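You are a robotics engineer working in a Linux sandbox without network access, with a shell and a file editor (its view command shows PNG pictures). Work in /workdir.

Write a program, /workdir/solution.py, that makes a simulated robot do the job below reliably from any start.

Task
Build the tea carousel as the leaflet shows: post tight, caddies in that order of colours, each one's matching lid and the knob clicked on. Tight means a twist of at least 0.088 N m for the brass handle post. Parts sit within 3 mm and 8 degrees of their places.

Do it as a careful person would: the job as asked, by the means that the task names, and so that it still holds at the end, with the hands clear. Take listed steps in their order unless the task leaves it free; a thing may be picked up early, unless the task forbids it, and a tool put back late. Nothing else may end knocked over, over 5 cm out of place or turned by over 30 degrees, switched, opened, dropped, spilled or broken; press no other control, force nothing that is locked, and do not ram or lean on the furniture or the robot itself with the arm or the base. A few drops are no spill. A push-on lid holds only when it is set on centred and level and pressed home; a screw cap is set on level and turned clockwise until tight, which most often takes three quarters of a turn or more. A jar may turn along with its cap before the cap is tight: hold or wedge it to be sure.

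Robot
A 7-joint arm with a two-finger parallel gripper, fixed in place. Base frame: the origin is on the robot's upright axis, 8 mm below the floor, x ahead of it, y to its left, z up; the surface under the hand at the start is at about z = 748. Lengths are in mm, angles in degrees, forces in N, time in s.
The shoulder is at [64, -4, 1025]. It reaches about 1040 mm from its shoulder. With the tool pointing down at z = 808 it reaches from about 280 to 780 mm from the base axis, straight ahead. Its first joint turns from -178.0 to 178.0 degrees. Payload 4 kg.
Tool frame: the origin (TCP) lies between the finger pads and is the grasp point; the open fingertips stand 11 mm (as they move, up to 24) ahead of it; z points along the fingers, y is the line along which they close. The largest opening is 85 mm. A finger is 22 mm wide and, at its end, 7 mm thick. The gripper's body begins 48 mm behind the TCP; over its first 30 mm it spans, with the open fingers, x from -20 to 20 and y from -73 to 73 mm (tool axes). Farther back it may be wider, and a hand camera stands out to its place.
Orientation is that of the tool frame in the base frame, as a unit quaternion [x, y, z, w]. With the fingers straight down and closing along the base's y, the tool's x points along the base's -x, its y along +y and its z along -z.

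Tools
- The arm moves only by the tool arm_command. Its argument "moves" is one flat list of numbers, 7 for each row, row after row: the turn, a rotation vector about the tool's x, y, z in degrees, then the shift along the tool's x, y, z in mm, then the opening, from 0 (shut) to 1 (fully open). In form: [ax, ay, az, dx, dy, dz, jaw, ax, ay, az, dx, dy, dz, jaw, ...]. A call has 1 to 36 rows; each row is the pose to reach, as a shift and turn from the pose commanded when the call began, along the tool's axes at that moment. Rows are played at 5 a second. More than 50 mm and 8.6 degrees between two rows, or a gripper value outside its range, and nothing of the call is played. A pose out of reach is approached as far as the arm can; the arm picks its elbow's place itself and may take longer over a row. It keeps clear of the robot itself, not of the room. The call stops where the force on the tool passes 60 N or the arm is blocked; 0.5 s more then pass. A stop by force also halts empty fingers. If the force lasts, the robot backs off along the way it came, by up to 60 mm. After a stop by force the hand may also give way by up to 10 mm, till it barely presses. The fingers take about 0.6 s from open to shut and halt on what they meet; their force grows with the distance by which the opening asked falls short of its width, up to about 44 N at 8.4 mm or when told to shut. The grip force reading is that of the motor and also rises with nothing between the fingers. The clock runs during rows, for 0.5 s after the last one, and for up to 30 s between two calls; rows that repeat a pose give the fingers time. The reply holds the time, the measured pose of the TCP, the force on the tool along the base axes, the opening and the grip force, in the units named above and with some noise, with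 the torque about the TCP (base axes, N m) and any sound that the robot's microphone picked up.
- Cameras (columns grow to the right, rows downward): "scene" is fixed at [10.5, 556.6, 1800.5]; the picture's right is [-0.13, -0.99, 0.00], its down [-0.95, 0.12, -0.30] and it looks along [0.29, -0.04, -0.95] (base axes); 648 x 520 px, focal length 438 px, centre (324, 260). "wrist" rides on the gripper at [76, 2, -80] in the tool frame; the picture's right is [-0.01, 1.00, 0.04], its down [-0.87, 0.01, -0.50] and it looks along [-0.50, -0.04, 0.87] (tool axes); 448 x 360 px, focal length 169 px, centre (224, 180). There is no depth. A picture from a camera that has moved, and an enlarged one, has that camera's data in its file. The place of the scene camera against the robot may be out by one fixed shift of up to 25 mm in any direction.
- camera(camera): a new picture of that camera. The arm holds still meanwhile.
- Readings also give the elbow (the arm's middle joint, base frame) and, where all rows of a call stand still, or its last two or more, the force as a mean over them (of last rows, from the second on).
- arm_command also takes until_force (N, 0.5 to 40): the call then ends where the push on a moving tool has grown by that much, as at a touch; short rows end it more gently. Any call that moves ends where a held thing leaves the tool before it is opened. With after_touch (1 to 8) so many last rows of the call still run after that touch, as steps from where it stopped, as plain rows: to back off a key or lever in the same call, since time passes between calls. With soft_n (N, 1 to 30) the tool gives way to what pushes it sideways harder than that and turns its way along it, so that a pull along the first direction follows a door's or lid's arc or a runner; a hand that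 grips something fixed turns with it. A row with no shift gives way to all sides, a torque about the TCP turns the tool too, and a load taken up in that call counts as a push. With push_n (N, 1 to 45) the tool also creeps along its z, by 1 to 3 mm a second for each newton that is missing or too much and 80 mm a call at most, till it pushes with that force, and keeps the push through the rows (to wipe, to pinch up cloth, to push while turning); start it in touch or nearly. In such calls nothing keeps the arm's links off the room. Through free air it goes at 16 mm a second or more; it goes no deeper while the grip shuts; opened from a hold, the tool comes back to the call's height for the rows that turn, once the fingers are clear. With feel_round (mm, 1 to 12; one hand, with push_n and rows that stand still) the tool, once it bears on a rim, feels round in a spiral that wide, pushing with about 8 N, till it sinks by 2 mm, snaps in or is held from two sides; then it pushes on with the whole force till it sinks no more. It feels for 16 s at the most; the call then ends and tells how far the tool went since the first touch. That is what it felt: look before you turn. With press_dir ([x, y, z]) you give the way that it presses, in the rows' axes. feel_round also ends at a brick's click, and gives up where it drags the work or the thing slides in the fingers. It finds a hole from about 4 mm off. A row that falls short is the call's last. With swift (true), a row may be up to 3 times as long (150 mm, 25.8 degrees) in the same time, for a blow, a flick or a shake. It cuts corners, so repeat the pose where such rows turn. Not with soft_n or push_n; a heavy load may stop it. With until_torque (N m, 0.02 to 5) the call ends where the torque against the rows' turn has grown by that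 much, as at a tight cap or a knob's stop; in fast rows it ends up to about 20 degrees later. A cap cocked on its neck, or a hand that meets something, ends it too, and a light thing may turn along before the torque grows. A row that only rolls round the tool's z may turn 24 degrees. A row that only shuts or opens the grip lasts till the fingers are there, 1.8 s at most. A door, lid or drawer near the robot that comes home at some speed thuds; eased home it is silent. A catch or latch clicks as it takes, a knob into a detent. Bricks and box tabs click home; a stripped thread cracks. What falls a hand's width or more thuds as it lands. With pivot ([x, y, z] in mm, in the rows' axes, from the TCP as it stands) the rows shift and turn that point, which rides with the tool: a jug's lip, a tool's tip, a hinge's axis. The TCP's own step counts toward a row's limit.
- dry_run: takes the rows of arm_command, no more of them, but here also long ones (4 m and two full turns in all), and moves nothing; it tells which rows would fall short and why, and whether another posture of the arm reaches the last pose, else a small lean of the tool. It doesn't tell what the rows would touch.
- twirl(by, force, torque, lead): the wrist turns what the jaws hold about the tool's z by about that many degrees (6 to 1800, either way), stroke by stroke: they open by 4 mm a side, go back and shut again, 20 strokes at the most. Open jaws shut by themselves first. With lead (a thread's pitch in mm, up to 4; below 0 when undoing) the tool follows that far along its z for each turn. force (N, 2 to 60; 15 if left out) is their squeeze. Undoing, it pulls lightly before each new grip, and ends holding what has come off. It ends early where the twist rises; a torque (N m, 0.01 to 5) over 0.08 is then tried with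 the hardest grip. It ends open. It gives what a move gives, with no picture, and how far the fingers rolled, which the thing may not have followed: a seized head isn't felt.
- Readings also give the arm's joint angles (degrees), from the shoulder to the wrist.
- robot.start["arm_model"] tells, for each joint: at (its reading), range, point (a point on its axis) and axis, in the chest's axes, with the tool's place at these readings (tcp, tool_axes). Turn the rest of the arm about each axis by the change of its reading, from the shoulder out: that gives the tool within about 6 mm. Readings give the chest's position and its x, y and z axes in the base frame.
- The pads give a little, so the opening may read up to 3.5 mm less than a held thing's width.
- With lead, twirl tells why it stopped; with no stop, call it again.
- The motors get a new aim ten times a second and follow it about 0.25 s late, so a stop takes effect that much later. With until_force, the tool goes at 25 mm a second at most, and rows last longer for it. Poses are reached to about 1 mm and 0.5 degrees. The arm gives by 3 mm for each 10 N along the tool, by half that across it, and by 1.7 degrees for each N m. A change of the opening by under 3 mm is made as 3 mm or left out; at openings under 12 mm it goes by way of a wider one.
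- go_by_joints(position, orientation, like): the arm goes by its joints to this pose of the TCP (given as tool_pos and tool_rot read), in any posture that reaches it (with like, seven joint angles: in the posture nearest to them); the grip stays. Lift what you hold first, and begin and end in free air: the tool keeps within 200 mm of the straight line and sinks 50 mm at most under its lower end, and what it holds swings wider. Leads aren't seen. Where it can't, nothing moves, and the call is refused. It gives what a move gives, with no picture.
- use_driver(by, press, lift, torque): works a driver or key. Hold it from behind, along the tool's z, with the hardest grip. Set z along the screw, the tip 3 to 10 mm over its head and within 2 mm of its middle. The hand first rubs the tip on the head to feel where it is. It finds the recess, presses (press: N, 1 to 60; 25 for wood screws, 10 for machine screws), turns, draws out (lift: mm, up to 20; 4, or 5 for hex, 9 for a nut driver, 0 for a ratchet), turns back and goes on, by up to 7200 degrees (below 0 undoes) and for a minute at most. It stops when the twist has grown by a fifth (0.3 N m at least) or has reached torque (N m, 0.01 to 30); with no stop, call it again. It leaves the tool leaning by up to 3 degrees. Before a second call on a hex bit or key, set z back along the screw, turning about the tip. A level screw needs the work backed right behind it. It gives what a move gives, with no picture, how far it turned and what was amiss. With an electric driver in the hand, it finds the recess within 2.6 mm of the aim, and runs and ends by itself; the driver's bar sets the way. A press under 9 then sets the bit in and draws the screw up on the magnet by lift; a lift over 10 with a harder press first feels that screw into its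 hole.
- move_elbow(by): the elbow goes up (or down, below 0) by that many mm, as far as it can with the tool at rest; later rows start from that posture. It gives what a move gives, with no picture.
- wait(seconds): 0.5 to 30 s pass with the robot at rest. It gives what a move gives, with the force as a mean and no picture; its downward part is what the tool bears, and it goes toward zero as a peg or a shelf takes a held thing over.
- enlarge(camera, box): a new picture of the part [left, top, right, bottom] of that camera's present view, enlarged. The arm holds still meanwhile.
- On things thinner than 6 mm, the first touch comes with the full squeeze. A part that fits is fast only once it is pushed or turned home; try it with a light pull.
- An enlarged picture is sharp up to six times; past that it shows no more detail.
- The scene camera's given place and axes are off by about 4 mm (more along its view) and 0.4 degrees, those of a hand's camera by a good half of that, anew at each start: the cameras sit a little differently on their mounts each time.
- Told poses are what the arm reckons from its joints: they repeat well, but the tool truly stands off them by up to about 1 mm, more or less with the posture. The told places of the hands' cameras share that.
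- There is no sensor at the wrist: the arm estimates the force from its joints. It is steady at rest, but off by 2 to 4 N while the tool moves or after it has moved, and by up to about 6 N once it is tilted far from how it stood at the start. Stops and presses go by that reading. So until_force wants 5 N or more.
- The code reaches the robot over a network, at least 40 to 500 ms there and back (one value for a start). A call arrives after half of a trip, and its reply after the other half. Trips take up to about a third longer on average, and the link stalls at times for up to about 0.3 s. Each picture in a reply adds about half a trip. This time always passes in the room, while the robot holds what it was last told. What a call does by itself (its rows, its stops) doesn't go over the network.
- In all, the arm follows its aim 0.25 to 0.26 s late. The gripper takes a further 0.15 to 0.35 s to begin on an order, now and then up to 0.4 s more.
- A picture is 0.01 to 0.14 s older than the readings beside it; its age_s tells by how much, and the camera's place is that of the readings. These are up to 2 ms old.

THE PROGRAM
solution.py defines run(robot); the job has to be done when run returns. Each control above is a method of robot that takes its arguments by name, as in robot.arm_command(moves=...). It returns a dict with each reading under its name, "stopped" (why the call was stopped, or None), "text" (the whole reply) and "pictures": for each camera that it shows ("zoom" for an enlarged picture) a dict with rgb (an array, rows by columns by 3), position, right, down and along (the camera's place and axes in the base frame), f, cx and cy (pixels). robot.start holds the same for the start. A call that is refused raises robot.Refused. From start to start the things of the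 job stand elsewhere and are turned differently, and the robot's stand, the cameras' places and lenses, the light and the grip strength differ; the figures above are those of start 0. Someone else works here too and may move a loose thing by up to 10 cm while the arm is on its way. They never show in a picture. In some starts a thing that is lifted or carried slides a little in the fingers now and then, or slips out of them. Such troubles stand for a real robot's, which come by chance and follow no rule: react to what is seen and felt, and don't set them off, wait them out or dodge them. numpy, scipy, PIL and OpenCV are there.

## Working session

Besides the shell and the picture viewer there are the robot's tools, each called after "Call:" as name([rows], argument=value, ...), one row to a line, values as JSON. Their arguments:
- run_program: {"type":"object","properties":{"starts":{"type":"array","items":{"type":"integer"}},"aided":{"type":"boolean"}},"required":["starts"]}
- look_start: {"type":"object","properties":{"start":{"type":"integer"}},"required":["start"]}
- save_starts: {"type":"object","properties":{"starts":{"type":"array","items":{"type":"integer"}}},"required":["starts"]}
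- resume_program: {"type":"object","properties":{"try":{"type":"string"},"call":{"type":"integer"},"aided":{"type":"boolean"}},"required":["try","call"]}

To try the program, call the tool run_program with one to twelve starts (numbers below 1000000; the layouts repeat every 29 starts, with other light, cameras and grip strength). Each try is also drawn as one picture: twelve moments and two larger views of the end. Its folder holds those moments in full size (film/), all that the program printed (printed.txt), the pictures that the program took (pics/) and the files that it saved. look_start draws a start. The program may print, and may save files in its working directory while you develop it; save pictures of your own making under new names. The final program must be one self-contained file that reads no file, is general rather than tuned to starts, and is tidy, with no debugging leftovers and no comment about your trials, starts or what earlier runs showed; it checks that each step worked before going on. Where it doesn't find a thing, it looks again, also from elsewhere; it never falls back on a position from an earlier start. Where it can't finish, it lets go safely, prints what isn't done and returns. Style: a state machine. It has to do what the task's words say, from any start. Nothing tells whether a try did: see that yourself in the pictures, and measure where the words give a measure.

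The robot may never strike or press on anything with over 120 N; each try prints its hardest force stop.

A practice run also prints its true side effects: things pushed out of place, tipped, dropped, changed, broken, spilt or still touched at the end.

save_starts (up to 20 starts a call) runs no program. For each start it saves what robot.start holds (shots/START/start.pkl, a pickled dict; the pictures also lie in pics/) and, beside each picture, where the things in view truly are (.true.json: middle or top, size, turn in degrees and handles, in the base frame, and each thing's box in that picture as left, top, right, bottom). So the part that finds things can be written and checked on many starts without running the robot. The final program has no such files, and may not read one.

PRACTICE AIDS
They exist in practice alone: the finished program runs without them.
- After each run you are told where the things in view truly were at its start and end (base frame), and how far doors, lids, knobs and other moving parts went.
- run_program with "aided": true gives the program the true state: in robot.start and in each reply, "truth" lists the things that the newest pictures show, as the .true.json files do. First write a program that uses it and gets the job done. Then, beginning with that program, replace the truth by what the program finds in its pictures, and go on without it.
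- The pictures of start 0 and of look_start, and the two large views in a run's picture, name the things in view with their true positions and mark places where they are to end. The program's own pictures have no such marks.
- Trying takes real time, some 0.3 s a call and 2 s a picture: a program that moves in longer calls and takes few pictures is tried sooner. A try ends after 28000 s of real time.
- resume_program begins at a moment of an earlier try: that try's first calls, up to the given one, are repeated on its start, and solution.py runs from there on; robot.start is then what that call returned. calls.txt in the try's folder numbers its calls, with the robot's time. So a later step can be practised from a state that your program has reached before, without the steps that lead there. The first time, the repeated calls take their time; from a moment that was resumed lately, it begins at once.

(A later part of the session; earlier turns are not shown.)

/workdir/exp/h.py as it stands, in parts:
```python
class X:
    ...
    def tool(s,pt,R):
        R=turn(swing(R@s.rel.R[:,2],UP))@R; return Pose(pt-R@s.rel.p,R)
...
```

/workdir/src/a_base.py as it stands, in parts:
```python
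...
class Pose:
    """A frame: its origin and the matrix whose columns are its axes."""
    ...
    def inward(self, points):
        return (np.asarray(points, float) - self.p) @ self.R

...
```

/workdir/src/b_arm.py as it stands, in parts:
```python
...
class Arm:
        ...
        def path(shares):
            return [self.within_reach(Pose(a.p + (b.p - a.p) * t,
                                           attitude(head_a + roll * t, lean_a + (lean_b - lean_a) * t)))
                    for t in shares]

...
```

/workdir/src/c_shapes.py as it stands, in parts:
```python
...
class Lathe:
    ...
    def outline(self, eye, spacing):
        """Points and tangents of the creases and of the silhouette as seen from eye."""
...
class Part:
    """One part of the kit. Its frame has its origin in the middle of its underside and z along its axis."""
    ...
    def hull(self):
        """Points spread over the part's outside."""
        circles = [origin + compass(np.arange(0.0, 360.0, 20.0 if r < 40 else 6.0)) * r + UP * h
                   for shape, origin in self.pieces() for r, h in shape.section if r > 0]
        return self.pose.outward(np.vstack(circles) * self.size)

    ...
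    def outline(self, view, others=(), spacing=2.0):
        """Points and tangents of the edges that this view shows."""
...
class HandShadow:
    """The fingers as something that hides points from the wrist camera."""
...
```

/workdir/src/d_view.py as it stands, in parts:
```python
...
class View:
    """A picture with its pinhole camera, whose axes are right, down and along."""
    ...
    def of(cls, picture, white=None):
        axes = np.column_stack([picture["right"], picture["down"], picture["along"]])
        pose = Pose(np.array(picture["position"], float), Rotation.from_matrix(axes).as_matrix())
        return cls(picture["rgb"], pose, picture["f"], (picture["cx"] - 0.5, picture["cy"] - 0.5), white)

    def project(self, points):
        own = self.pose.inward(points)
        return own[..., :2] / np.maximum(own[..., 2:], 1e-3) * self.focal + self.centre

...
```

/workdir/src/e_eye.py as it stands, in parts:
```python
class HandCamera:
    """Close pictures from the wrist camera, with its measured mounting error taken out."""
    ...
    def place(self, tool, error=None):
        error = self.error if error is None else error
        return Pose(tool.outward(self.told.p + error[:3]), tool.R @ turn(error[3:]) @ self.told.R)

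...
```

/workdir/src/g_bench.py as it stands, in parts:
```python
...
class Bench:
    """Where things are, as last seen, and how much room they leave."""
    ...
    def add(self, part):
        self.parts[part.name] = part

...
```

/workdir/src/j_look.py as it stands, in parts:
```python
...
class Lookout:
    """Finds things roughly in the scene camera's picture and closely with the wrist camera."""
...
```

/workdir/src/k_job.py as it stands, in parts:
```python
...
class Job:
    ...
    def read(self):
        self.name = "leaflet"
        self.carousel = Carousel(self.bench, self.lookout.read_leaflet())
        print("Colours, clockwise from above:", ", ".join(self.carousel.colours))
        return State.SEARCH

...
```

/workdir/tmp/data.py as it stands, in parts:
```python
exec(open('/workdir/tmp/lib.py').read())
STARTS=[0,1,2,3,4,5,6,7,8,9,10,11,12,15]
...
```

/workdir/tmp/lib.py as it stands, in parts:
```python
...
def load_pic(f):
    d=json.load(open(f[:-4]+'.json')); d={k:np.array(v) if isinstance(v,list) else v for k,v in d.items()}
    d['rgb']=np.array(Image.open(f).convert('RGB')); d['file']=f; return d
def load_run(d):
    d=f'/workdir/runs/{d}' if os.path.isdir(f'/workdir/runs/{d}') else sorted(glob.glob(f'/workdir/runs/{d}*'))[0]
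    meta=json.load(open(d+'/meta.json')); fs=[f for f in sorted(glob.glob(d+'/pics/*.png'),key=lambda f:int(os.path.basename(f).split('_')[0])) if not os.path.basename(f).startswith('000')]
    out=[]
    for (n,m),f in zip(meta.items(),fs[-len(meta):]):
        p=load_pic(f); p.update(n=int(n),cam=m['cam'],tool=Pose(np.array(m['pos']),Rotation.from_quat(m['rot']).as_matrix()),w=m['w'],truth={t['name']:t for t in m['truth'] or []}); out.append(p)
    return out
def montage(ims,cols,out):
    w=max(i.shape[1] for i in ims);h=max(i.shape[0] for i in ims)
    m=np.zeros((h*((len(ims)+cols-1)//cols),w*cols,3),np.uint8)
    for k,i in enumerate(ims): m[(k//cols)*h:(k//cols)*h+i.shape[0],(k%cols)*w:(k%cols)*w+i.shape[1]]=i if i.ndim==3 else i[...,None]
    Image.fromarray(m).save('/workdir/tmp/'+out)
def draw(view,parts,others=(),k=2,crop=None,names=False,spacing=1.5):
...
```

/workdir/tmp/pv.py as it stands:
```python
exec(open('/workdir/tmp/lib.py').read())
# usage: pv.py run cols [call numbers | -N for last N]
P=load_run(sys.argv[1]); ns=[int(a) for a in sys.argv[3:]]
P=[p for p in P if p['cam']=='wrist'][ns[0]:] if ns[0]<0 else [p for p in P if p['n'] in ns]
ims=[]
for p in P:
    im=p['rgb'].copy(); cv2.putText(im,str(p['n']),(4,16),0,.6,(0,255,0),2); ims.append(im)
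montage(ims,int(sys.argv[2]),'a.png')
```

```bash
cd /workdir; cat > tmp/say <<'EOF'
#!/bin/bash
# usage: say run_start [regex]
grep '^#' /workdir/runs/$1/log.txt | grep -E "${2:-.}" | sed -e 's/^# //' -e 's/, /,/g' -e 's/| [a-z ]* \[/|[/' -e 's/np.float64//g' -e 's/STATE //'
EOF
chmod +x tmp/say; tmp/say 014_start0
```

```text
MEASURE foot n 1 t 0.0 real 0
READ foot n 25 t 63.7 real 79
SEARCH leaflet n 25 t 63.7 real 80
id 27 g0.86 t0 -> turntable [151.6,722.7,756.5] t0.1 q0.58 e1233 d 2.7 |[-1.4,-0.3,-0.7] t0
id 30 g0.73 t0 -> black caddy [492.5,522.7,756.6] t0.4 q0.65 e292 d 3.9 |[-1.3,0.6,-0.0] t0
id 33 g0.68 t0 -> white caddy [444.8,150.1,748.3] t0.2 q0.58 e241 d 5.8 |[-0.2,1.1,0.7] t0
id 35 g0.64 t0 -> yellow caddy [257.0,384.6,756.9] t0.4 q0.65 e287 d 3.4 |[-0.8,0.6,0.2] t0
id 37 g0.62 t0 -> blue caddy [535.5,325.4,756.6] t0.4 q0.71 e335 d 5.2 |[-0.3,1.3,-0.0] t0
id 39 g0.55 t0 -> green caddy [481.2,267.7,756.8] t0.4 q0.73 e346 d 4.4 |[-0.7,0.6,0.1] t0
id 41 g0.44 t0 -> blue caddy [422.7,460.1,804.6] t170.2 q0.34 e40 d 17.4 |[1.7,-2.3,12.7] t0
id 43 g0.34 t170 -> blue caddy [426.8,476.2,798.0] t158.3 q0.46 e46 d 7.9 |[2.5,3.7,7.6] t0
id 46 g0.44 t0 -> red caddy [670.0,336.0,747.9] t0.4 q0.71 e330 d 6.1 |[-0.8,0.9,0.3] t0
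id 49 g0.85 t0 -> yellow lid [174.2,432.4,756.9] t0.3 q0.71 e170 d 3.5 |[-0.8,-0.6,0.2] t0
id 51 g0.81 t0 -> blue lid [416.1,465.3,756.4] t0.6 q0.64 e144 d 2.8 |[-0.8,0.3,-0.3] t0
id 53 g0.79 t0 -> white lid [326.4,299.7,757.4] t0.5 q0.71 e169 d 5.3 |[-0.5,-0.3,0.7] t0
id 55 g0.71 t0 -> red lid [402.4,326.4,756.3] t0.7 q0.67 e156 d 5.1 |[-0.5,0.5,-0.3] t0
id 57 g0.71 t0 -> black lid [344.0,415.7,756.3] t0.7 q0.59 e127 d 3.9 | nothing
id 59 g0.61 t0 -> green lid [282.7,307.6,756.1] t0.7 q0.63 e139 d 3.5 |[-1.2,0.6,-0.6] t0
id 62 g0.98 t0 -> bearing [18.8,632.3,757.1] t0.4 q0.71 e162 d 3.8 |[-0.2,-0.7,-0.1] t0
id 64 g0.63 t0 -> knob [144.8,520.4,756.4] t0.2 q0.69 e125 d 2.9 |[-1.1,0.4,0.0] t0
id 66 g0.28 t95 -> post [56.3,546.1,776.2] t98.5 q0.39 e52 d 8.1 |[1.1,-2.6,2.6] t95
id 68 g0.39 t99 -> post [51.9,547.4,770.1] t95.5 q0.45 e85 d 4.7 |[-1.1,-2.4,-1.5] t95
id 70 g0.18 t84 -> post [52.4,547.5,770.5] t96.1 q0.43 e74 d 10.1 |[-2.2,-1.2,-1.5] t95
id 72 g0.43 t96 -> post [52.5,548.3,771.8] t95.7 q0.42 e54 d 1.7 |[-1.8,-0.7,0.0] t95
CHOOSE leaflet n 72 t 187.4 real 201
PICK bearing n 72 t 187.4 real 201
plan 3.0 (((0.0),2),0,62)
refit 74 bearing [18.6,632.4,756.7] t0.3 q0.64 e137 d [-0.2,0.0,-0.4] |[-0.4,-0.6,-0.6] t0
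MOUNT bearing n 78 t 205.8 real 218
refit 79 bearing [18.5,632.7,781.7] t0.1 q0.61 e100 d [-0.1,-0.1,0.2] |[-0.5,-0.3,0.5] t0
refit 81 bearing [367.8,582.8,858.3] t0.2 q0.72 e129 d [0.0,-0.1,0.0] |[-1.2,-1.2,0.1] t0
refit 81 foot [367.4,582.7,758.6] t0.1 q0.60 e190 d [0.0,-0.4,0.3] |[-0.6,-0.3,2.3] t0
CHECK bearing n 85 t 221.7 real 241
follow 87 foot [367.9,582.8,758.4] t0.0 q0.57 e407 d [0.5,-0.3,0.0] spin 0.0 |[-0.1,-0.2,2.1] t0
refit 88 bearing [368.4,582.9,775.2] t0.0 q0.61 e110 d [0.5,0.2,-0.3] |[-0.6,-1.1,-1.0] t0
CHOOSE bearing n 88 t 225.7 real 245
PICK turntable n 88 t 225.7 real 245
plan 2.1 (((-7.5),0),7,41)
refit 90 turntable [151.6,722.6,756.6] t0.0 q0.60 e977 d [0.0,-0.1,0.0] |[-1.4,-0.4,-0.6] t0
MOUNT turntable n 94 t 242.0 real 264
refit 95 turntable [151.4,721.9,781.6] t0.1 q0.61 e796 d [-0.0,-0.0,0.3] |[-0.6,-0.1,0.4] t0
refit 97 turntable [367.6,583.0,858.6] t0.3 q0.62 e817 d [0.0,0.0,-0.1] |[-0.5,0.0,0.4] t0
CHECK turntable n 101 t 258.5 real 287
follow 103 turntable [367.8,583.0,782.9] t0.0 q0.58 e1236 d [0.0,0.0,-0.2] spin 0.1 |[-0.2,0.0,-0.3] t0
refit 104 turntable [367.6,583.0,782.9] t0.2 q0.58 e1219 d [-0.1,-0.0,0.0] |[-0.3,0.0,-0.3] t0
CHOOSE turntable n 104 t 261.1 real 292
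PICK post n 104 t 261.1 real 292
plan inf None
plan inf None
plan 1.2 (((-97.5),11),2,32)
plan 4.3 (((52.5),6),42,32)
refit 106 post [53.1,547.7,770.6] t95.1 q0.41 e65 d [0.6,-0.6,-1.2] |[-1.6,-1.0,-0.7] t95
PUT_ASIDE post n 110 t 281.0 real 312
refit 111 post [51.5,548.5,795.7] t96.0 q0.47 e52 d [-0.6,0.1,0.6] |[-1.1,-1.0,-0.3] t95
id 117 g0.47 t95 -> post [109.0,625.7,769.8] t95.7 q0.47 e91 d 5.3 |[0.6,-0.3,-2.0] t95
id 119 g0.47 t96 -> post [108.1,625.0,770.5] t95.0 q0.37 e41 d 2.0 |[-1.0,0.1,-0.8] t95
CHOOSE post n 119 t 306.1 real 353
PICK post n 119 t 306.1 real 353
plan inf None
plan 4.3 (((-45.0),6),50,32)
plan 1.1 (((0.0),0),0,32)
plan 1.2 (((97.5),2),3,32)
plan 4.3 (((52.5),6),42,32)
refit 121 post [108.9,625.2,770.0] t95.0 q0.39 e57 d [0.9,0.2,-0.4] |[-0.1,0.3,-1.3] t95
PUT_ASIDE post n 125 t 330.0 real 376
refit 126 post [109.1,625.6,796.6] t94.8 q0.51 e51 d [0.8,0.6,0.9] |[1.3,0.2,0.5] t95
id 132 g0.51 t0 -> post [71.8,615.5,755.7] t0.9 q0.42 e72 d 0.3 |[-0.3,-1.1,-1.5] t0
id 134 g0.42 t1 -> post [71.1,614.3,754.8] t0.8 q0.40 e62 d 1.1 |[-0.3,-1.7,-2.4] t0
CHOOSE post n 134 t 354.8 real 406
PICK post n 134 t 354.8 real 406
plan 1.1 (((0.0),0),1,32)
refit 136 post [70.5,615.6,755.3] t0.8 q0.35 e41 d [-0.7,1.3,0.5] |[-1.0,-0.3,-1.9] t0
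MOUNT post n 140 t 374.9 real 425
refit 141 post [70.6,615.6,781.2] t0.5 q0.50 e63 d [0.0,0.7,0.6] |[-1.7,-0.3,-1.0] t0
refit 143 post [368.4,584.3,853.1] t1.3 q0.49 e65 d [0.4,0.1,-3.8] |[1.2,-1.0,-2.1] t1
refit 143 turntable [367.5,583.0,782.9] t0.0 q0.57 e579 d [-0.3,-0.1,0.0] |[-0.5,-0.0,-0.3] t0
CHECK post n 147 t 391.4 real 449
follow 149 turntable [366.7,583.4,782.7] t0.0 q0.56 e1072 d [-1.1,0.4,-0.2] spin -0.2 |[-0.3,-0.6,-0.5] t0
refit 150 post [367.4,583.5,827.4] t1.1 q0.32 e30 d [0.7,0.1,1.7] |[0.9,-1.0,-2.8] t0
SCREW post n 150 t 393.8 real 453
follow 213 turntable [366.4,585.5,782.8] t0.0 q0.56 e1099 d [-0.3,2.1,0.0] spin -0.1 |[-1.6,-0.5,-0.4] t0
CHOOSE post n 213 t 535.8 real 741
PICK knob n 213 t 535.8 real 741
plan 2.4 (((0.0),0),0,45)
refit 215 knob [144.7,519.9,756.5] t0.2 q0.70 e124 d [-0.1,-0.4,0.1] |[-1.2,-0.0,0.1] t0
MOUNT knob n 219 t 551.4 real 756
refit 220 knob [144.7,520.5,781.5] t0.2 q0.75 e109 d [-0.0,0.7,0.4] |[-1.2,-0.5,0.2] t0
refit 222 knob [366.5,585.8,919.1] t0.5 q0.61 e79 d [0.2,0.2,0.1] |[-0.6,-0.2,-0.3] t0
refit 222 post [367.5,586.0,825.9] t0.9 q0.40 e56 d [1.1,0.4,0.1] |[-1.0,0.3,0.7] t0
CHECK knob n 229 t 584.5 real 852
follow 231 turntable [367.7,588.3,782.4] t0.0 q0.56 e1088 d [1.3,2.7,-0.3] spin 2.4 |[-1.3,0.3,-0.8] t0
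refit 232 knob [368.3,589.4,892.5] t0.1 q0.59 e114 d [0.6,1.1,0.9] |[-0.7,0.4,-0.8] t0
PRESS knob n 232 t 588.5 real 856
follow 248 turntable [367.8,588.6,782.6] t0.0 q0.56 e1082 d [0.1,0.4,0.1] spin -0.0 |[-1.2,-0.4,-0.6] t0
CHOOSE knob n 248 t 615.0 real 917
PICK green caddy n 248 t 615.0 real 917
plan 2.0 (((0.0),0),0,55)
refit 250 green caddy [480.8,266.7,756.5] t0.1 q0.72 e332 d [-0.4,-1.0,-0.3] |[-1.1,-0.3,-0.1] t0
MOUNT green caddy n 254 t 632.9 real 935
refit 255 green caddy [480.3,265.7,782.2] t0.3 q0.68 e261 d [-0.2,-0.5,0.5] |[-0.6,-1.1,0.5] t0
refit 258 green caddy [310.0,578.5,821.3] t0.3 q0.70 e273 d [-0.3,0.1,0.3] |[0.1,-0.5,0.7] t0
refit 258 turntable [368.7,588.1,782.9] t0.1 q0.55 e550 d [0.9,-0.5,0.4] |[-0.3,-0.9,-0.3] t0
CHECK green caddy n 262 t 649.8 real 956
follow 264 turntable [368.6,588.5,782.4] t0.0 q0.56 e992 d [0.8,-0.1,-0.2] spin 0.1 |[-0.4,-0.5,-0.8] t0
refit 265 green caddy [311.2,578.0,790.6] t0.1 q0.70 e306 d [0.3,-0.3,0.6] |[-0.8,0.0,-0.1] t0
CHOOSE green caddy n 265 t 652.2 real 959
TURN yellow caddy n 265 t 652.2 real 959
follow 272 turntable [369.2,588.8,782.4] t0.0 q0.57 e1007 d [0.6,0.3,-0.0] spin -4.0 |[-0.8,-0.2,-0.8] t0
CHOOSE yellow caddy n 272 t 677.7 real 995
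PICK yellow caddy n 272 t 677.7 real 995
plan 2.1 (((0.0),0),0,55)
refit 274 FAILED yellow caddy
SETBACK PICK yellow caddy the yellow caddy is not where it was expected
RECOVER yellow caddy n 274 t 684.3 real 1001
id 278 g0.65 t0 -> white caddy [272.0,374.8,773.3] t55.0 q0.33 e50 d 26.3 | nothing
id 280 g0.33 t55 -> white caddy [269.9,374.0,778.1] t58.6 q0.33 e47 d 4.6 | nothing
follow 282 turntable [369.9,588.2,782.6] t0.0 q0.52 e872 d [0.6,-0.6,0.2] spin 0.1 |[-0.1,-0.8,-0.6] t0
CHOOSE yellow caddy n 282 t 704.3 real 1018
SEARCH yellow caddy n 282 t 704.3 real 1018
id 296 g0.59 t0 -> yellow caddy [217.6,464.5,756.9] t0.3 q0.67 e304 d 3.4 |[-0.5,-0.5,0.3] t0
CHOOSE yellow caddy n 296 t 725.2 real 1037
PICK yellow caddy n 296 t 725.2 real 1037
plan 2.1 (((0.0),0),0,55)
refit 298 yellow caddy [216.7,464.9,757.0] t0.2 q0.67 e294 d [-0.9,0.4,0.1] |[-1.2,-0.0,0.4] t0
MOUNT yellow caddy n 302 t 744.0 real 1054
refit 303 yellow caddy [216.8,465.6,781.5] t0.2 q0.65 e243 d [0.2,1.1,-0.1] |[-1.2,-0.4,-0.1] t0
refit 305 yellow caddy [312.6,602.1,820.8] t0.1 q0.68 e260 d [0.1,-0.2,0.2] |[-0.5,0.2,0.1] t0
refit 305 turntable [369.3,588.9,782.6] t0.1 q0.51 e146 d [-0.6,0.7,0.1] |[-0.7,-0.1,-0.6] t0
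CHECK yellow caddy n 309 t 757.2 real 1069
follow 311 turntable [369.0,589.1,782.9] t0.0 q0.55 e879 d [-0.9,0.9,0.3] spin -0.3 |[-1.0,0.1,-0.3] t0
refit 312 yellow caddy [312.1,603.4,790.6] t0.2 q0.67 e206 d [-0.1,-0.0,0.1] |[-0.8,0.5,-0.0] t0
CHOOSE yellow caddy n 312 t 760.4 real 1073
RETIRE yellow caddy n 312 t 760.4 real 1073
END real 1076
```

```bash
cd /workdir && cat > tmp/calls <<'EOF'
#!/bin/bash
# usage: calls run_start from to
awk -v a=$2 -v b=$3 '$1>=a && $1<=b && $1 ~ /^[0-9]+$/ && $2!="enlarge"' /workdir/runs/$1/log.txt | sed -e "s/ arm_c {'moves': / m/" -e "s/'//g" -e 's/, /,/g' -e 's/  */ /g' -e 's/the force on the tool changed by as much as was asked/FORCE/' -e 's/until_force: /uf/' -e 's/M \[[^,]*,[^,]*,\([^]]*\)\]/Mz \1/' | cut -c1-${4:-260}
EOF
chmod +x tmp/calls; tmp/calls 014_start0 144 185 150;  tmp/calls 014_start0 223 246 420
```

```text
144 m3} t 384.1 p [364.8,582.9,902.0] F [-0.85,-0.18,-1.47] Mz 0.09 w 20.0 43.5 q [51,59,-38,45,35,83,103] 
145 m11,uf7.0} t 387.0 p [365.6,583.5,887.2] F [0.62,0.04,4.05] Mz 0.2 w 20.0 43.4 q [51,60,-38,46,35,82,102] 
146 m3} t 389.0 p [365.6,583.4,887.2] F [0.76,1.04,0.01] Mz 0.2 w 26.0 0.1 q [51,60,-38,46,35,82,102] 
147 m8} t 391.4 p [364.9,584.4,936.6] F [0.36,-1.2,-0.52] Mz -0.15 w 26.0 0.1 q [53,58,-38,40,34,88,104] 
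148 m8} t 393.8 p [302.8,587.8,967.3] F [0.45,-0.23,-0.54] Mz 0.12 w 85.2 0.0 q [55,54,-40,43,31,90,101] 
151 m8} t 398.0 p [367.1,583.7,946.6] F [-0.54,-0.29,0.22] Mz 0.03 w 33.2 0.1 q [52,60,-41,36,34,92,123] 
152 m4} t 399.5 p [366.9,583.1,932.8] F [0.02,-0.25,0.83] Mz 0.1 w 33.2 0.1 q [51,60,-41,38,34,90,122] 
153 m14,uf7.0} t 403.1 p [365.9,583.6,881.9] F [1.04,-1.3,0.65] Mz 0.01 w 33.2 0.0 q [50,62,-40,44,35,82,120] 
154 m3} t 404.4 p [367.0,583.4,881.8] F [0.41,-0.95,0.19] Mz -0.04 w 33.2 0.0 q [50,62,-40,44,35,83,120] 
155 m3} t 406.1 p [367.0,583.4,881.9] F [0.4,-0.66,0.27] Mz -0.06 w 20.8 43.7 q [50,62,-40,44,35,83,120] 
156 m13} t 411.4 p [367.5,583.6,881.1] F [0.8,-0.1,0.1] Mz 0.22 w 20.8 43.7 q [78,62,51,46,-43,86,-127] 
157 m3} t 413.2 p [366.6,583.8,881.0] F [0.79,-0.26,0.26] Mz 0.11 w 30.8 0.0 q [78,62,51,46,-43,86,-127] 
159 m13} t 419.9 p [367.0,583.1,881.7] F [-0.7,-0.8,-0.1] Mz 0.13 w 30.8 0.1 q [48,64,-51,44,44,85,117] 
160 m3,uf7.0} t 421.3 p [366.6,583.4,881.6] F [-0.29,-1.01,-0.1] Mz 0.14 w 30.8 0.1 q [48,64,-50,44,44,85,117] 
161 m3} t 422.7 p [367.0,584.1,882.3] F [-0.14,-1.21,-0.28] Mz 0.08 w 30.8 0.1 q [48,64,-51,44,44,86,117] 
162 m3} t 424.4 p [367.5,583.2,882.5] F [-0.08,-2.4,0.37] Mz 0.07 w 20.4 43.6 q [48,64,-51,43,44,86,118] 
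163 m13} t 429.6 p [367.0,583.8,881.6] F [0.0,-1.5,-0.1] Mz -0.07 w 20.4 43.7 q [80,64,58,46,-49,88,-122] 
164 m3} t 431.1 p [367.1,584.1,881.4] F [0.26,-0.89,-0.56] Mz -0.06 w 30.4 0.0 q [79,64,57,46,-49,88,-122] 
166 m13} t 437.8 p [367.7,583.7,881.7] F [-0.4,-0.4,1.0] Mz -0.11 w 30.4 0.1 q [48,64,-51,43,44,86,117] 
167 m3,uf7.0} t 439.1 p [366.0,584.3,881.5] F [0.14,-0.59,0.71] Mz -0.07 w 30.4 0.0 q [48,64,-50,43,44,86,117] 
168 m3} t 440.5 p [366.4,582.9,882.6] F [-0.35,-0.93,0.47] Mz -0.13 w 30.4 0.0 q [47,64,-51,45,44,85,117] 
169 m3} t 442.4 p [366.3,583.1,882.7] F [-0.42,-0.53,0.54] Mz -0.12 w 20.4 43.3 q [47,64,-51,45,44,85,117] 
170 m13} t 447.6 p [366.1,583.1,882.1] F [-0.6,0.3,0.5] Mz 0.13 w 20.4 43.1 q [80,63,58,47,-50,88,-121] 
171 m3} t 449.3 p [366.2,583.1,882.2] F [0.37,0.43,0.34] Mz 0.12 w 30.4 0.0 q [80,63,58,47,-50,88,-121] 
173 m13} t 456.0 p [366.6,583.1,881.6] F [-0.6,-0.7,-0.2] Mz -0.04 w 30.4 0.1 q [48,63,-49,45,43,84,118] 
174 m3,uf7.0} t 457.3 p [366.7,582.9,882.6] F [-0.98,-0.44,0.06] Mz -0.01 w 30.4 0.0 q [48,64,-49,44,42,85,118] 
175 m3} t 458.7 p [366.8,583.8,881.8] F [-0.88,-0.65,0.55] Mz -0.01 w 30.4 0.1 q [48,64,-49,44,42,85,118] 
176 m3} t 460.6 p [366.9,583.6,881.8] F [-0.86,-0.36,0.34] Mz 0.02 w 20.4 43.9 q [48,64,-49,45,42,84,118] 
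177 m13} t 465.8 p [366.3,583.3,880.7] F [0.6,-1.0,-1.1] Mz -0.04 w 20.4 44.1 q [78,62,51,47,-43,85,-124] 
178 m3} t 467.5 p [366.4,583.8,881.6] F [-0.07,-0.95,-2.29] Mz -0.15 w 30.4 0.0 q [78,62,51,47,-43,85,-124] 
180 m13} t 474.1 p [367.2,583.4,881.9] F [-0.3,0.2,-0.2] Mz 0.07 w 30.4 0.2 q [48,64,-51,44,44,85,117] 
181 m3,uf7.0} t 475.4 p [365.6,583.7,881.4] F [-0.34,-0.11,-0.06] Mz 0.12 w 30.4 0.0 q [48,64,-50,45,44,85,117] 
182 m3} t 476.8 p [366.7,583.6,882.2] F [-0.51,0.26,-0.36] Mz 0.01 w 30.4 0.1 q [48,64,-50,43,44,86,118] 
183 m3} t 478.5 p [367.2,583.4,882.5] F [-0.13,0.26,0.13] Mz -0.08 w 20.4 43.8 q [48,64,-50,43,44,86,118] 
184 m13} t 483.9 p [366.2,583.2,882.1] F [-1.5,-0.8,-0.2] Mz 0.13 w 20.4 43.7 q [80,64,58,46,-49,88,-122] 
185 m3} t 485.7 p [367.4,583.1,882.0] F [-0.86,-0.13,-0.28] Mz 0.2 w 30.0 0.1 q [79,64,58,46,-49,88,-122] 
223 m4} t 557.5 p [366.1,586.0,938.4] F [-0.97,-0.12,0.46] Mz 0.05 w 31.6 43.6 q [52,60,-42,35,36,92,-38] 
224 m10,uf7.0} t 559.5 p [366.5,586.2,931.3] F [-1.3,-1.4,1.9] Mz 0.11 w 31.6 44.6 q [52,61,-42,35,36,92,-37] ["stopped in row 7: FORCE; the commanded pose now lies on the rows line,as far along as the tool got"]
225 m6,push_n: 9,feel_round: 3,press_dir: [0.01,-0.01,1.0]} t 577.4 p [366.4,589.1,925.5] F [-0.49,-0.56,7.92] Mz 0.02 w 31.6 43.9 q [53,61,-39,36,33,90,-38] [the tool went since the first touch: [-0.2,2.9,0.0]]
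226 m3} t 578.7 p [368.3,588.5,925.6] F [-2.41,0.52,6.03] Mz 0.1 w 31.6 43.9 q [53,61,-39,36,34,90,-37] 
227 m5,uf7.0} t 580.4 p [368.0,588.6,925.4] F [-0.91,-0.77,9.4] Mz 0.12 w 31.6 44.2 q [53,61,-38,36,34,90,-37] 
228 m3} t 582.5 p [368.1,588.5,925.3] F [0.13,-0.56,1.35] Mz 0.07 w 38.0 0.1 q [53,61,-38,36,34,90,-37] 
229 m6} t 584.5 p [367.7,588.4,950.7] F [1.1,-1.18,-0.67] Mz 0.09 w 38.0 0.0 q [55,61,-38,31,33,95,-35] 
230 m16} t 588.5 p [404.5,519.0,962.5] F [0.48,-0.76,0.22] Mz 0.12 w 85.2 0.1 q [40,42,-31,68,22,64,-97] 
233 m7} t 592.3 p [367.7,588.3,965.1] F [-0.05,-0.75,-0.11] Mz 0.04 w 0.0 35.9 q [56,58,-26,31,22,94,-97] 
234 m3} t 593.7 p [367.7,588.2,965.2] F [0.05,-0.78,-0.25] Mz 0.05 w 0.0 35.4 q [56,58,-26,31,22,94,-97] 
235 m14,uf7.0} t 596.9 p [367.5,588.5,945.7] F [-0.4,-0.8,1.1] Mz -0.02 w 0.0 34.0 q [56,58,-26,33,22,91,-97] ["stopped in row 13: FORCE; the commanded pose now lies on the rows line,as far along as the tool got"]
236 m3} t 598.3 p [367.4,588.5,945.6] F [-0.61,-0.71,3.41] Mz -0.02 w 0.0 33.8 q [56,58,-26,33,22,91,-98] 
237 m3} t 599.6 p [367.4,588.5,945.5] F [-0.68,-0.87,4.68] Mz -0.02 w 0.0 33.9 q [56,58,-26,33,22,91,-98] 
238 m3} t 601.0 p [367.4,588.6,945.5] F [-0.9,-1.23,6.96] Mz -0.03 w 0.0 33.9 q [56,58,-26,34,22,91,-98] 
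239 m3} t 602.4 p [367.4,588.6,945.4] F [-0.97,-1.47,8.3] Mz -0.02 w 0.0 34.0 q [56,58,-26,34,22,91,-98] 
240 m3} t 603.7 p [367.4,588.6,945.4] F [-1.11,-1.71,9.49] Mz -0.03 w 0.0 33.3 q [56,58,-26,34,22,91,-98] 
241 m3} t 605.1 p [367.5,588.7,945.3] F [-1.45,-2.35,11.95] Mz -0.03 w 0.0 33.6 q [56,58,-26,34,22,90,-98] 
242 m3} t 606.4 p [367.5,588.7,945.3] F [-1.54,-2.62,13.12] Mz -0.03 w 0.0 33.9 q [56,58,-26,34,22,90,-98] 
243 m3} t 607.7 p [367.4,588.4,944.5] F [-1.98,-3.75,15.16] Mz -0.01 w 0.0 34.1 q [56,58,-26,34,22,90,-98] [heard: snap]
244 m6} t 609.7 p [367.4,588.4,944.5] F [-0.44,-0.44,4.99] Mz -0.02 w 0.0 33.7 q [56,58,-26,34,22,91,-98] 
245 m4} t 611.2 p [367.8,588.1,962.7] F [-0.24,-0.73,-0.65] Mz -0.08 w 0.0 35.1 q [56,58,-26,31,21,93,-97] 
246 m3} t 612.6 p [368.0,588.1,964.7] F [-0.51,-1.08,0.03] Mz 0.0 w 0.0 35.4 q [57,58,-25,29,21,95,-96] 
```

```bash
cd /workdir && tmp/say 014_start1 | grep -v 'q0.[67].* e[1-9][0-9][0-9]' | cut -c1-150; tmp/calls 014_start1 68 88 250
```

```text
MEASURE foot n 1 t 0.0 real 0
READ foot n 25 t 54.7 real 69
SEARCH leaflet n 25 t 54.7 real 69
id 27 g1.04 t0 -> turntable [622.9,418.4,756.6] t0.3 q0.54 e1078 d 2.8 |[-0.2,-0.7,-0.2] t0
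id 37 g0.62 t0 -> white caddy [435.9,-231.1,776.5] t59.7 q0.31 e36 d 20.7 |[12.4,2.3,35.5] t0
id 39 g0.31 t60 -> white caddy [434.9,-230.2,773.0] t62.8 q0.18 e-44 d 5.4 |[13.7,3.8,30.4] t0
id 65 g0.21 t95 -> post [346.6,452.9,760.8] t82.9 q0.40 e58 d 4.3 |[0.5,-1.5,-1.0] t84
id 67 g0.40 t83 -> post [345.7,453.6,761.7] t84.3 q0.46 e86 d 0.8 |[-0.3,-1.3,-1.1] t84
CHOOSE leaflet n 67 t 151.7 real 163
PICK green caddy n 67 t 151.7 real 163
plan 1.1 (((0.0),0),0,59)
PUT_ASIDE green caddy n 73 t 169.5 real 181
refit 74 FAILED green caddy
SETBACK PUT_ASIDE green caddy the green caddy is not where it was expected
RECOVER green caddy n 74 t 169.5 real 182
SETBACK RECOVER green caddy something is in the way of the green caddy
RECOVER green caddy n 78 t 178.9 real 194
SETBACK RECOVER green caddy something is in the way of the green caddy
RECOVER green caddy n 81 t 187.9 real 206
RETIRE green caddy n 81 t 187.9 real 206
END real 226
68 m14} t 160.0 p [671.7,199.2,861.5] F [-3.45,-0.2,-0.2] Mz -0.11 w 59.1 0.0 q [6,59,-34,51,30,77,-33] 
70 m17,uf7.0} t 164.2 p [672.5,198.7,798.5] F [-3.08,1.54,0.09] Mz -0.06 w 59.1 0.2 q [6,63,-33,55,31,70,-34] 
71 m3} t 165.3 p [671.7,199.9,798.1] F [-4.09,1.69,0.66] Mz -0.04 w 59.1 0.0 q [5,63,-34,56,32,69,-34] 
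72 m3} t 167.1 p [671.7,200.0,798.3] F [-3.95,1.81,0.99] Mz -0.03 w 45.8 80.3 q [5,63,-34,56,32,69,-34] 
73 m6} t 169.5 p [671.9,199.9,823.1] F [-2.29,1.32,0.0] Mz -0.2 w 45.8 79.6 q [5,62,-34,54,31,72,-34] 
75 m6} t 171.7 p [671.5,200.2,843.2] F [-1.75,1.63,1.67] Mz -0.21 w 45.8 79.6 q [5,60,-34,53,30,74,-34] 
76 m19} t 176.2 p [527.1,-74.8,824.5] F [-2.65,0.37,-0.95] Mz -0.04 w 45.8 80.0 q [-22,39,-20,98,17,46,-80] 
77 m3} t 177.3 p [526.6,-74.3,825.5] F [-0.61,1.33,-0.44] Mz -0.11 w 45.8 79.8 q [-22,39,-20,99,17,45,-81] 
78 m19,uf7.0} t 178.9 p [527.0,-73.0,823.2] F [-0.6,0.7,-1.6] Mz -0.14 w 45.8 79.5 q [-22,39,-19,99,17,44,-81] ["stopped in row 5: FORCE; the commanded pose now lies on the rows line,as far along as the tool got"]
79 m6} t 180.6 p [526.3,-73.3,843.3] F [-0.22,-1.24,-0.59] Mz -0.29 w 45.8 79.1 q [-22,37,-20,98,16,47,-80] 
80 m26} t 186.5 p [524.4,-74.6,825.3] F [-2.11,-0.64,-0.6] Mz -0.09 w 45.8 79.9 q [-43,53,-60,98,52,62,56] 
81 m19,uf7.0} t 187.9 p [524.9,-74.6,823.2] F [-2.1,0.0,0.0] Mz -0.1 w 45.8 80.3 q [-43,54,-60,98,52,62,56] ["stopped in row 4: FORCE; the commanded pose now lies on the rows line,as far along as the tool got"]
82 m6} t 189.7 p [524.4,-74.4,842.7] F [-2.14,-0.21,-2.31] Mz -0.3 w 45.8 79.7 q [-44,52,-61,97,50,63,57] 
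83 m26} t 195.5 p [526.3,-73.9,826.0] F [-2.08,-0.61,-0.08] Mz -0.12 w 45.8 79.6 q [-21,39,-19,98,16,45,-80] 
84 m19,uf7.0} t 197.0 p [527.0,-73.7,823.1] F [-2.6,-0.4,1.1] Mz -0.05 w 45.8 79.8 q [-21,39,-18,98,16,45,-79] ["stopped in row 5: FORCE; the commanded pose now lies on the rows line,as far along as the tool got"]
85 m20,uf7.0} t 198.2 p [526.7,-73.2,823.1] F [-2.1,-0.9,2.1] Mz -0.08 w 45.8 79.9 q [-21,39,-18,98,16,45,-79] ["stopped in row 3: FORCE; the commanded pose now lies on the rows line,as far along as the tool got"]
86 m3} t 199.8 p [526.7,-73.2,823.0] F [-2.4,-0.76,1.9] Mz -0.07 w 51.4 0.0 q [-21,39,-18,99,16,45,-79] 
87 m10} t 202.3 p [525.7,-73.4,896.0] F [-4.08,-0.96,-0.2] Mz -0.34 w 51.4 0.1 q [-22,32,-20,94,12,56,-76] 
88 m7} t 204.3 p [525.9,-73.0,1059.0] F [-3.35,1.48,1.5] Mz -0.2 w 51.4 0.0 q [-23,24,-22,75,9,82,-73] 
```

```bash
cd /workdir && python3 tmp/pv.py 014_start1 2 69 74 && python3 - <<'EOF'
import json
m=json.load(open('/workdir/runs/014_start1/meta.json'))
for n in('69','74'): print([t for t in m[n]['truth'] if 'green tea' in t['name']])
EOF
```

```text
[{'name': 'green tea caddy', 'centre': [672.0, 200.0, 789.0], 'size': [46.0, 46.0, 63.0], 'yaw': 96.0, 'tilt': 0, 'foot_top_z': [757.0, 820.0]}]
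[{'name': 'green tea caddy', 'centre': [674.0, 201.0, 789.0], 'size': [46.0, 46.0, 63.0], 'yaw': 97.0, 'tilt': 0, 'foot_top_z': [757.0, 820.0]}]
```

View /workdir/tmp/a.png

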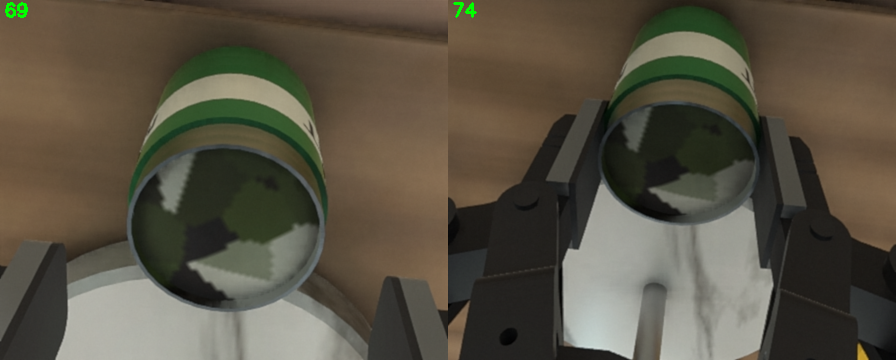

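```bash
cd /workdir && cat > tmp/dump.py <<'EOF'
exec(open('/workdir/tmp/lib.py').read())
np.set_printoptions(linewidth=200,suppress=True)
def P_(t): return t and Part(t[0],Pose(t[1],t[2]),t[3],t[4],t[5])
class Run:
    def __init__(s,name):
        s.d=d=f'/workdir/runs/{name}'; s.meta=json.load(open(d+'/meta.json')); s.dump=pickle.load(open(d+'/dump.pkl','rb'))
        fs=[f for f in sorted(glob.glob(d+'/pics/*.png'),key=lambda f:int(os.path.basename(f).split('_')[0])) if not os.path.basename(f).startswith('000')]
        s.files=dict(zip(map(int,s.meta),fs[-len(s.meta):]))
        p=s.pic(1); e=s.eye=HandCamera.__new__(HandCamera); e.plain=View.of(p); tool=p['tool']; e.told=Pose(tool.inward(e.plain.pose.p),tool.R.T@e.plain.pose.R)
        e.error=s.dump[0]['error'] if s.dump else np.zeros(6); e.white=s.dump[0]['white'] if s.dump else None
    def pic(s,n):
        m=s.meta[str(n)]; p=load_pic(s.files[n]); p.update(tool=Pose(np.array(m['pos']),Rotation.from_quat(m['rot']).as_matrix()),w=m['w'],truth={t['name']:t for t in m['truth'] or []}); return p
    def view(s,n):
        p=s.pic(n); v=View.of(p,s.eye.white); v.pose=s.eye.place(p['tool']); v.blinds=(HandShadow(p['tool'],p['w'],1.5),); v.tool=p['tool']; v.truth=p['truth']; v.n=n; return v
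    def lookout(s,r):
        L=Lookout.__new__(Lookout); L.bench=Bench(); L.bench.level=r['level']; L.eye=s.eye
        for t in r['bench']: L.bench.add(P_(t))
        return L
    def show(s,ns,cols,k=1,kind=None,lines=True):
        ims=[]
        for n in ns:
            v=s.view(n); ps=[P_(r['res'] or r['guess']) for r in s.dump if r['n']==n and kind in(None,r['guess'][0])]
            im=draw(v,ps if lines else [],ps,k,spacing=2); cv2.putText(im,str(n),(4,16),0,.6,(0,255,0),2); ims.append(im)
        montage(ims,cols,'a.png')
if __name__=='__main__' and sys.argv[0].endswith('dump.py'):
    Run(sys.argv[1]).show([int(a) for a in sys.argv[3:]],abs(int(sys.argv[2])),lines=int(sys.argv[2])>0)
EOF
cat > tmp/t18.py <<'EOF'
exec(open('/workdir/tmp/dump.py').read())
R=Run('014_start0'); ims=[]
for n in (117,121,111,132,136,143,150,222):
    v=R.view(n); p=[P_(r['res']) for r in R.dump if r['n']==n and r['guess'][0]=='post'][0]
    u=v.project(p.hull()); c=(u.min(0)+u.max(0))/2; h=(u.max(0)-u.min(0)).max()/2*1.1; k=200/h
    M=np.array([[k,0,200-k*c[0]],[0,k,200-k*c[1]]]); im=cv2.warpAffine(np.clip(v.rgb*1.4,0,255).astype('u1'),M,(400,400),flags=cv2.INTER_CUBIC)
    for q in v.project(p.outline(v,(),2.5)[0]):
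        x,y=np.round(M@[*q,1]).astype(int); im[y:y+2,x:x+2]=(255,0,255)
    ims.append(im)
montage(ims,4,'a.png')
EOF
python3 tmp/t18.py
```

```text
(no output)
```

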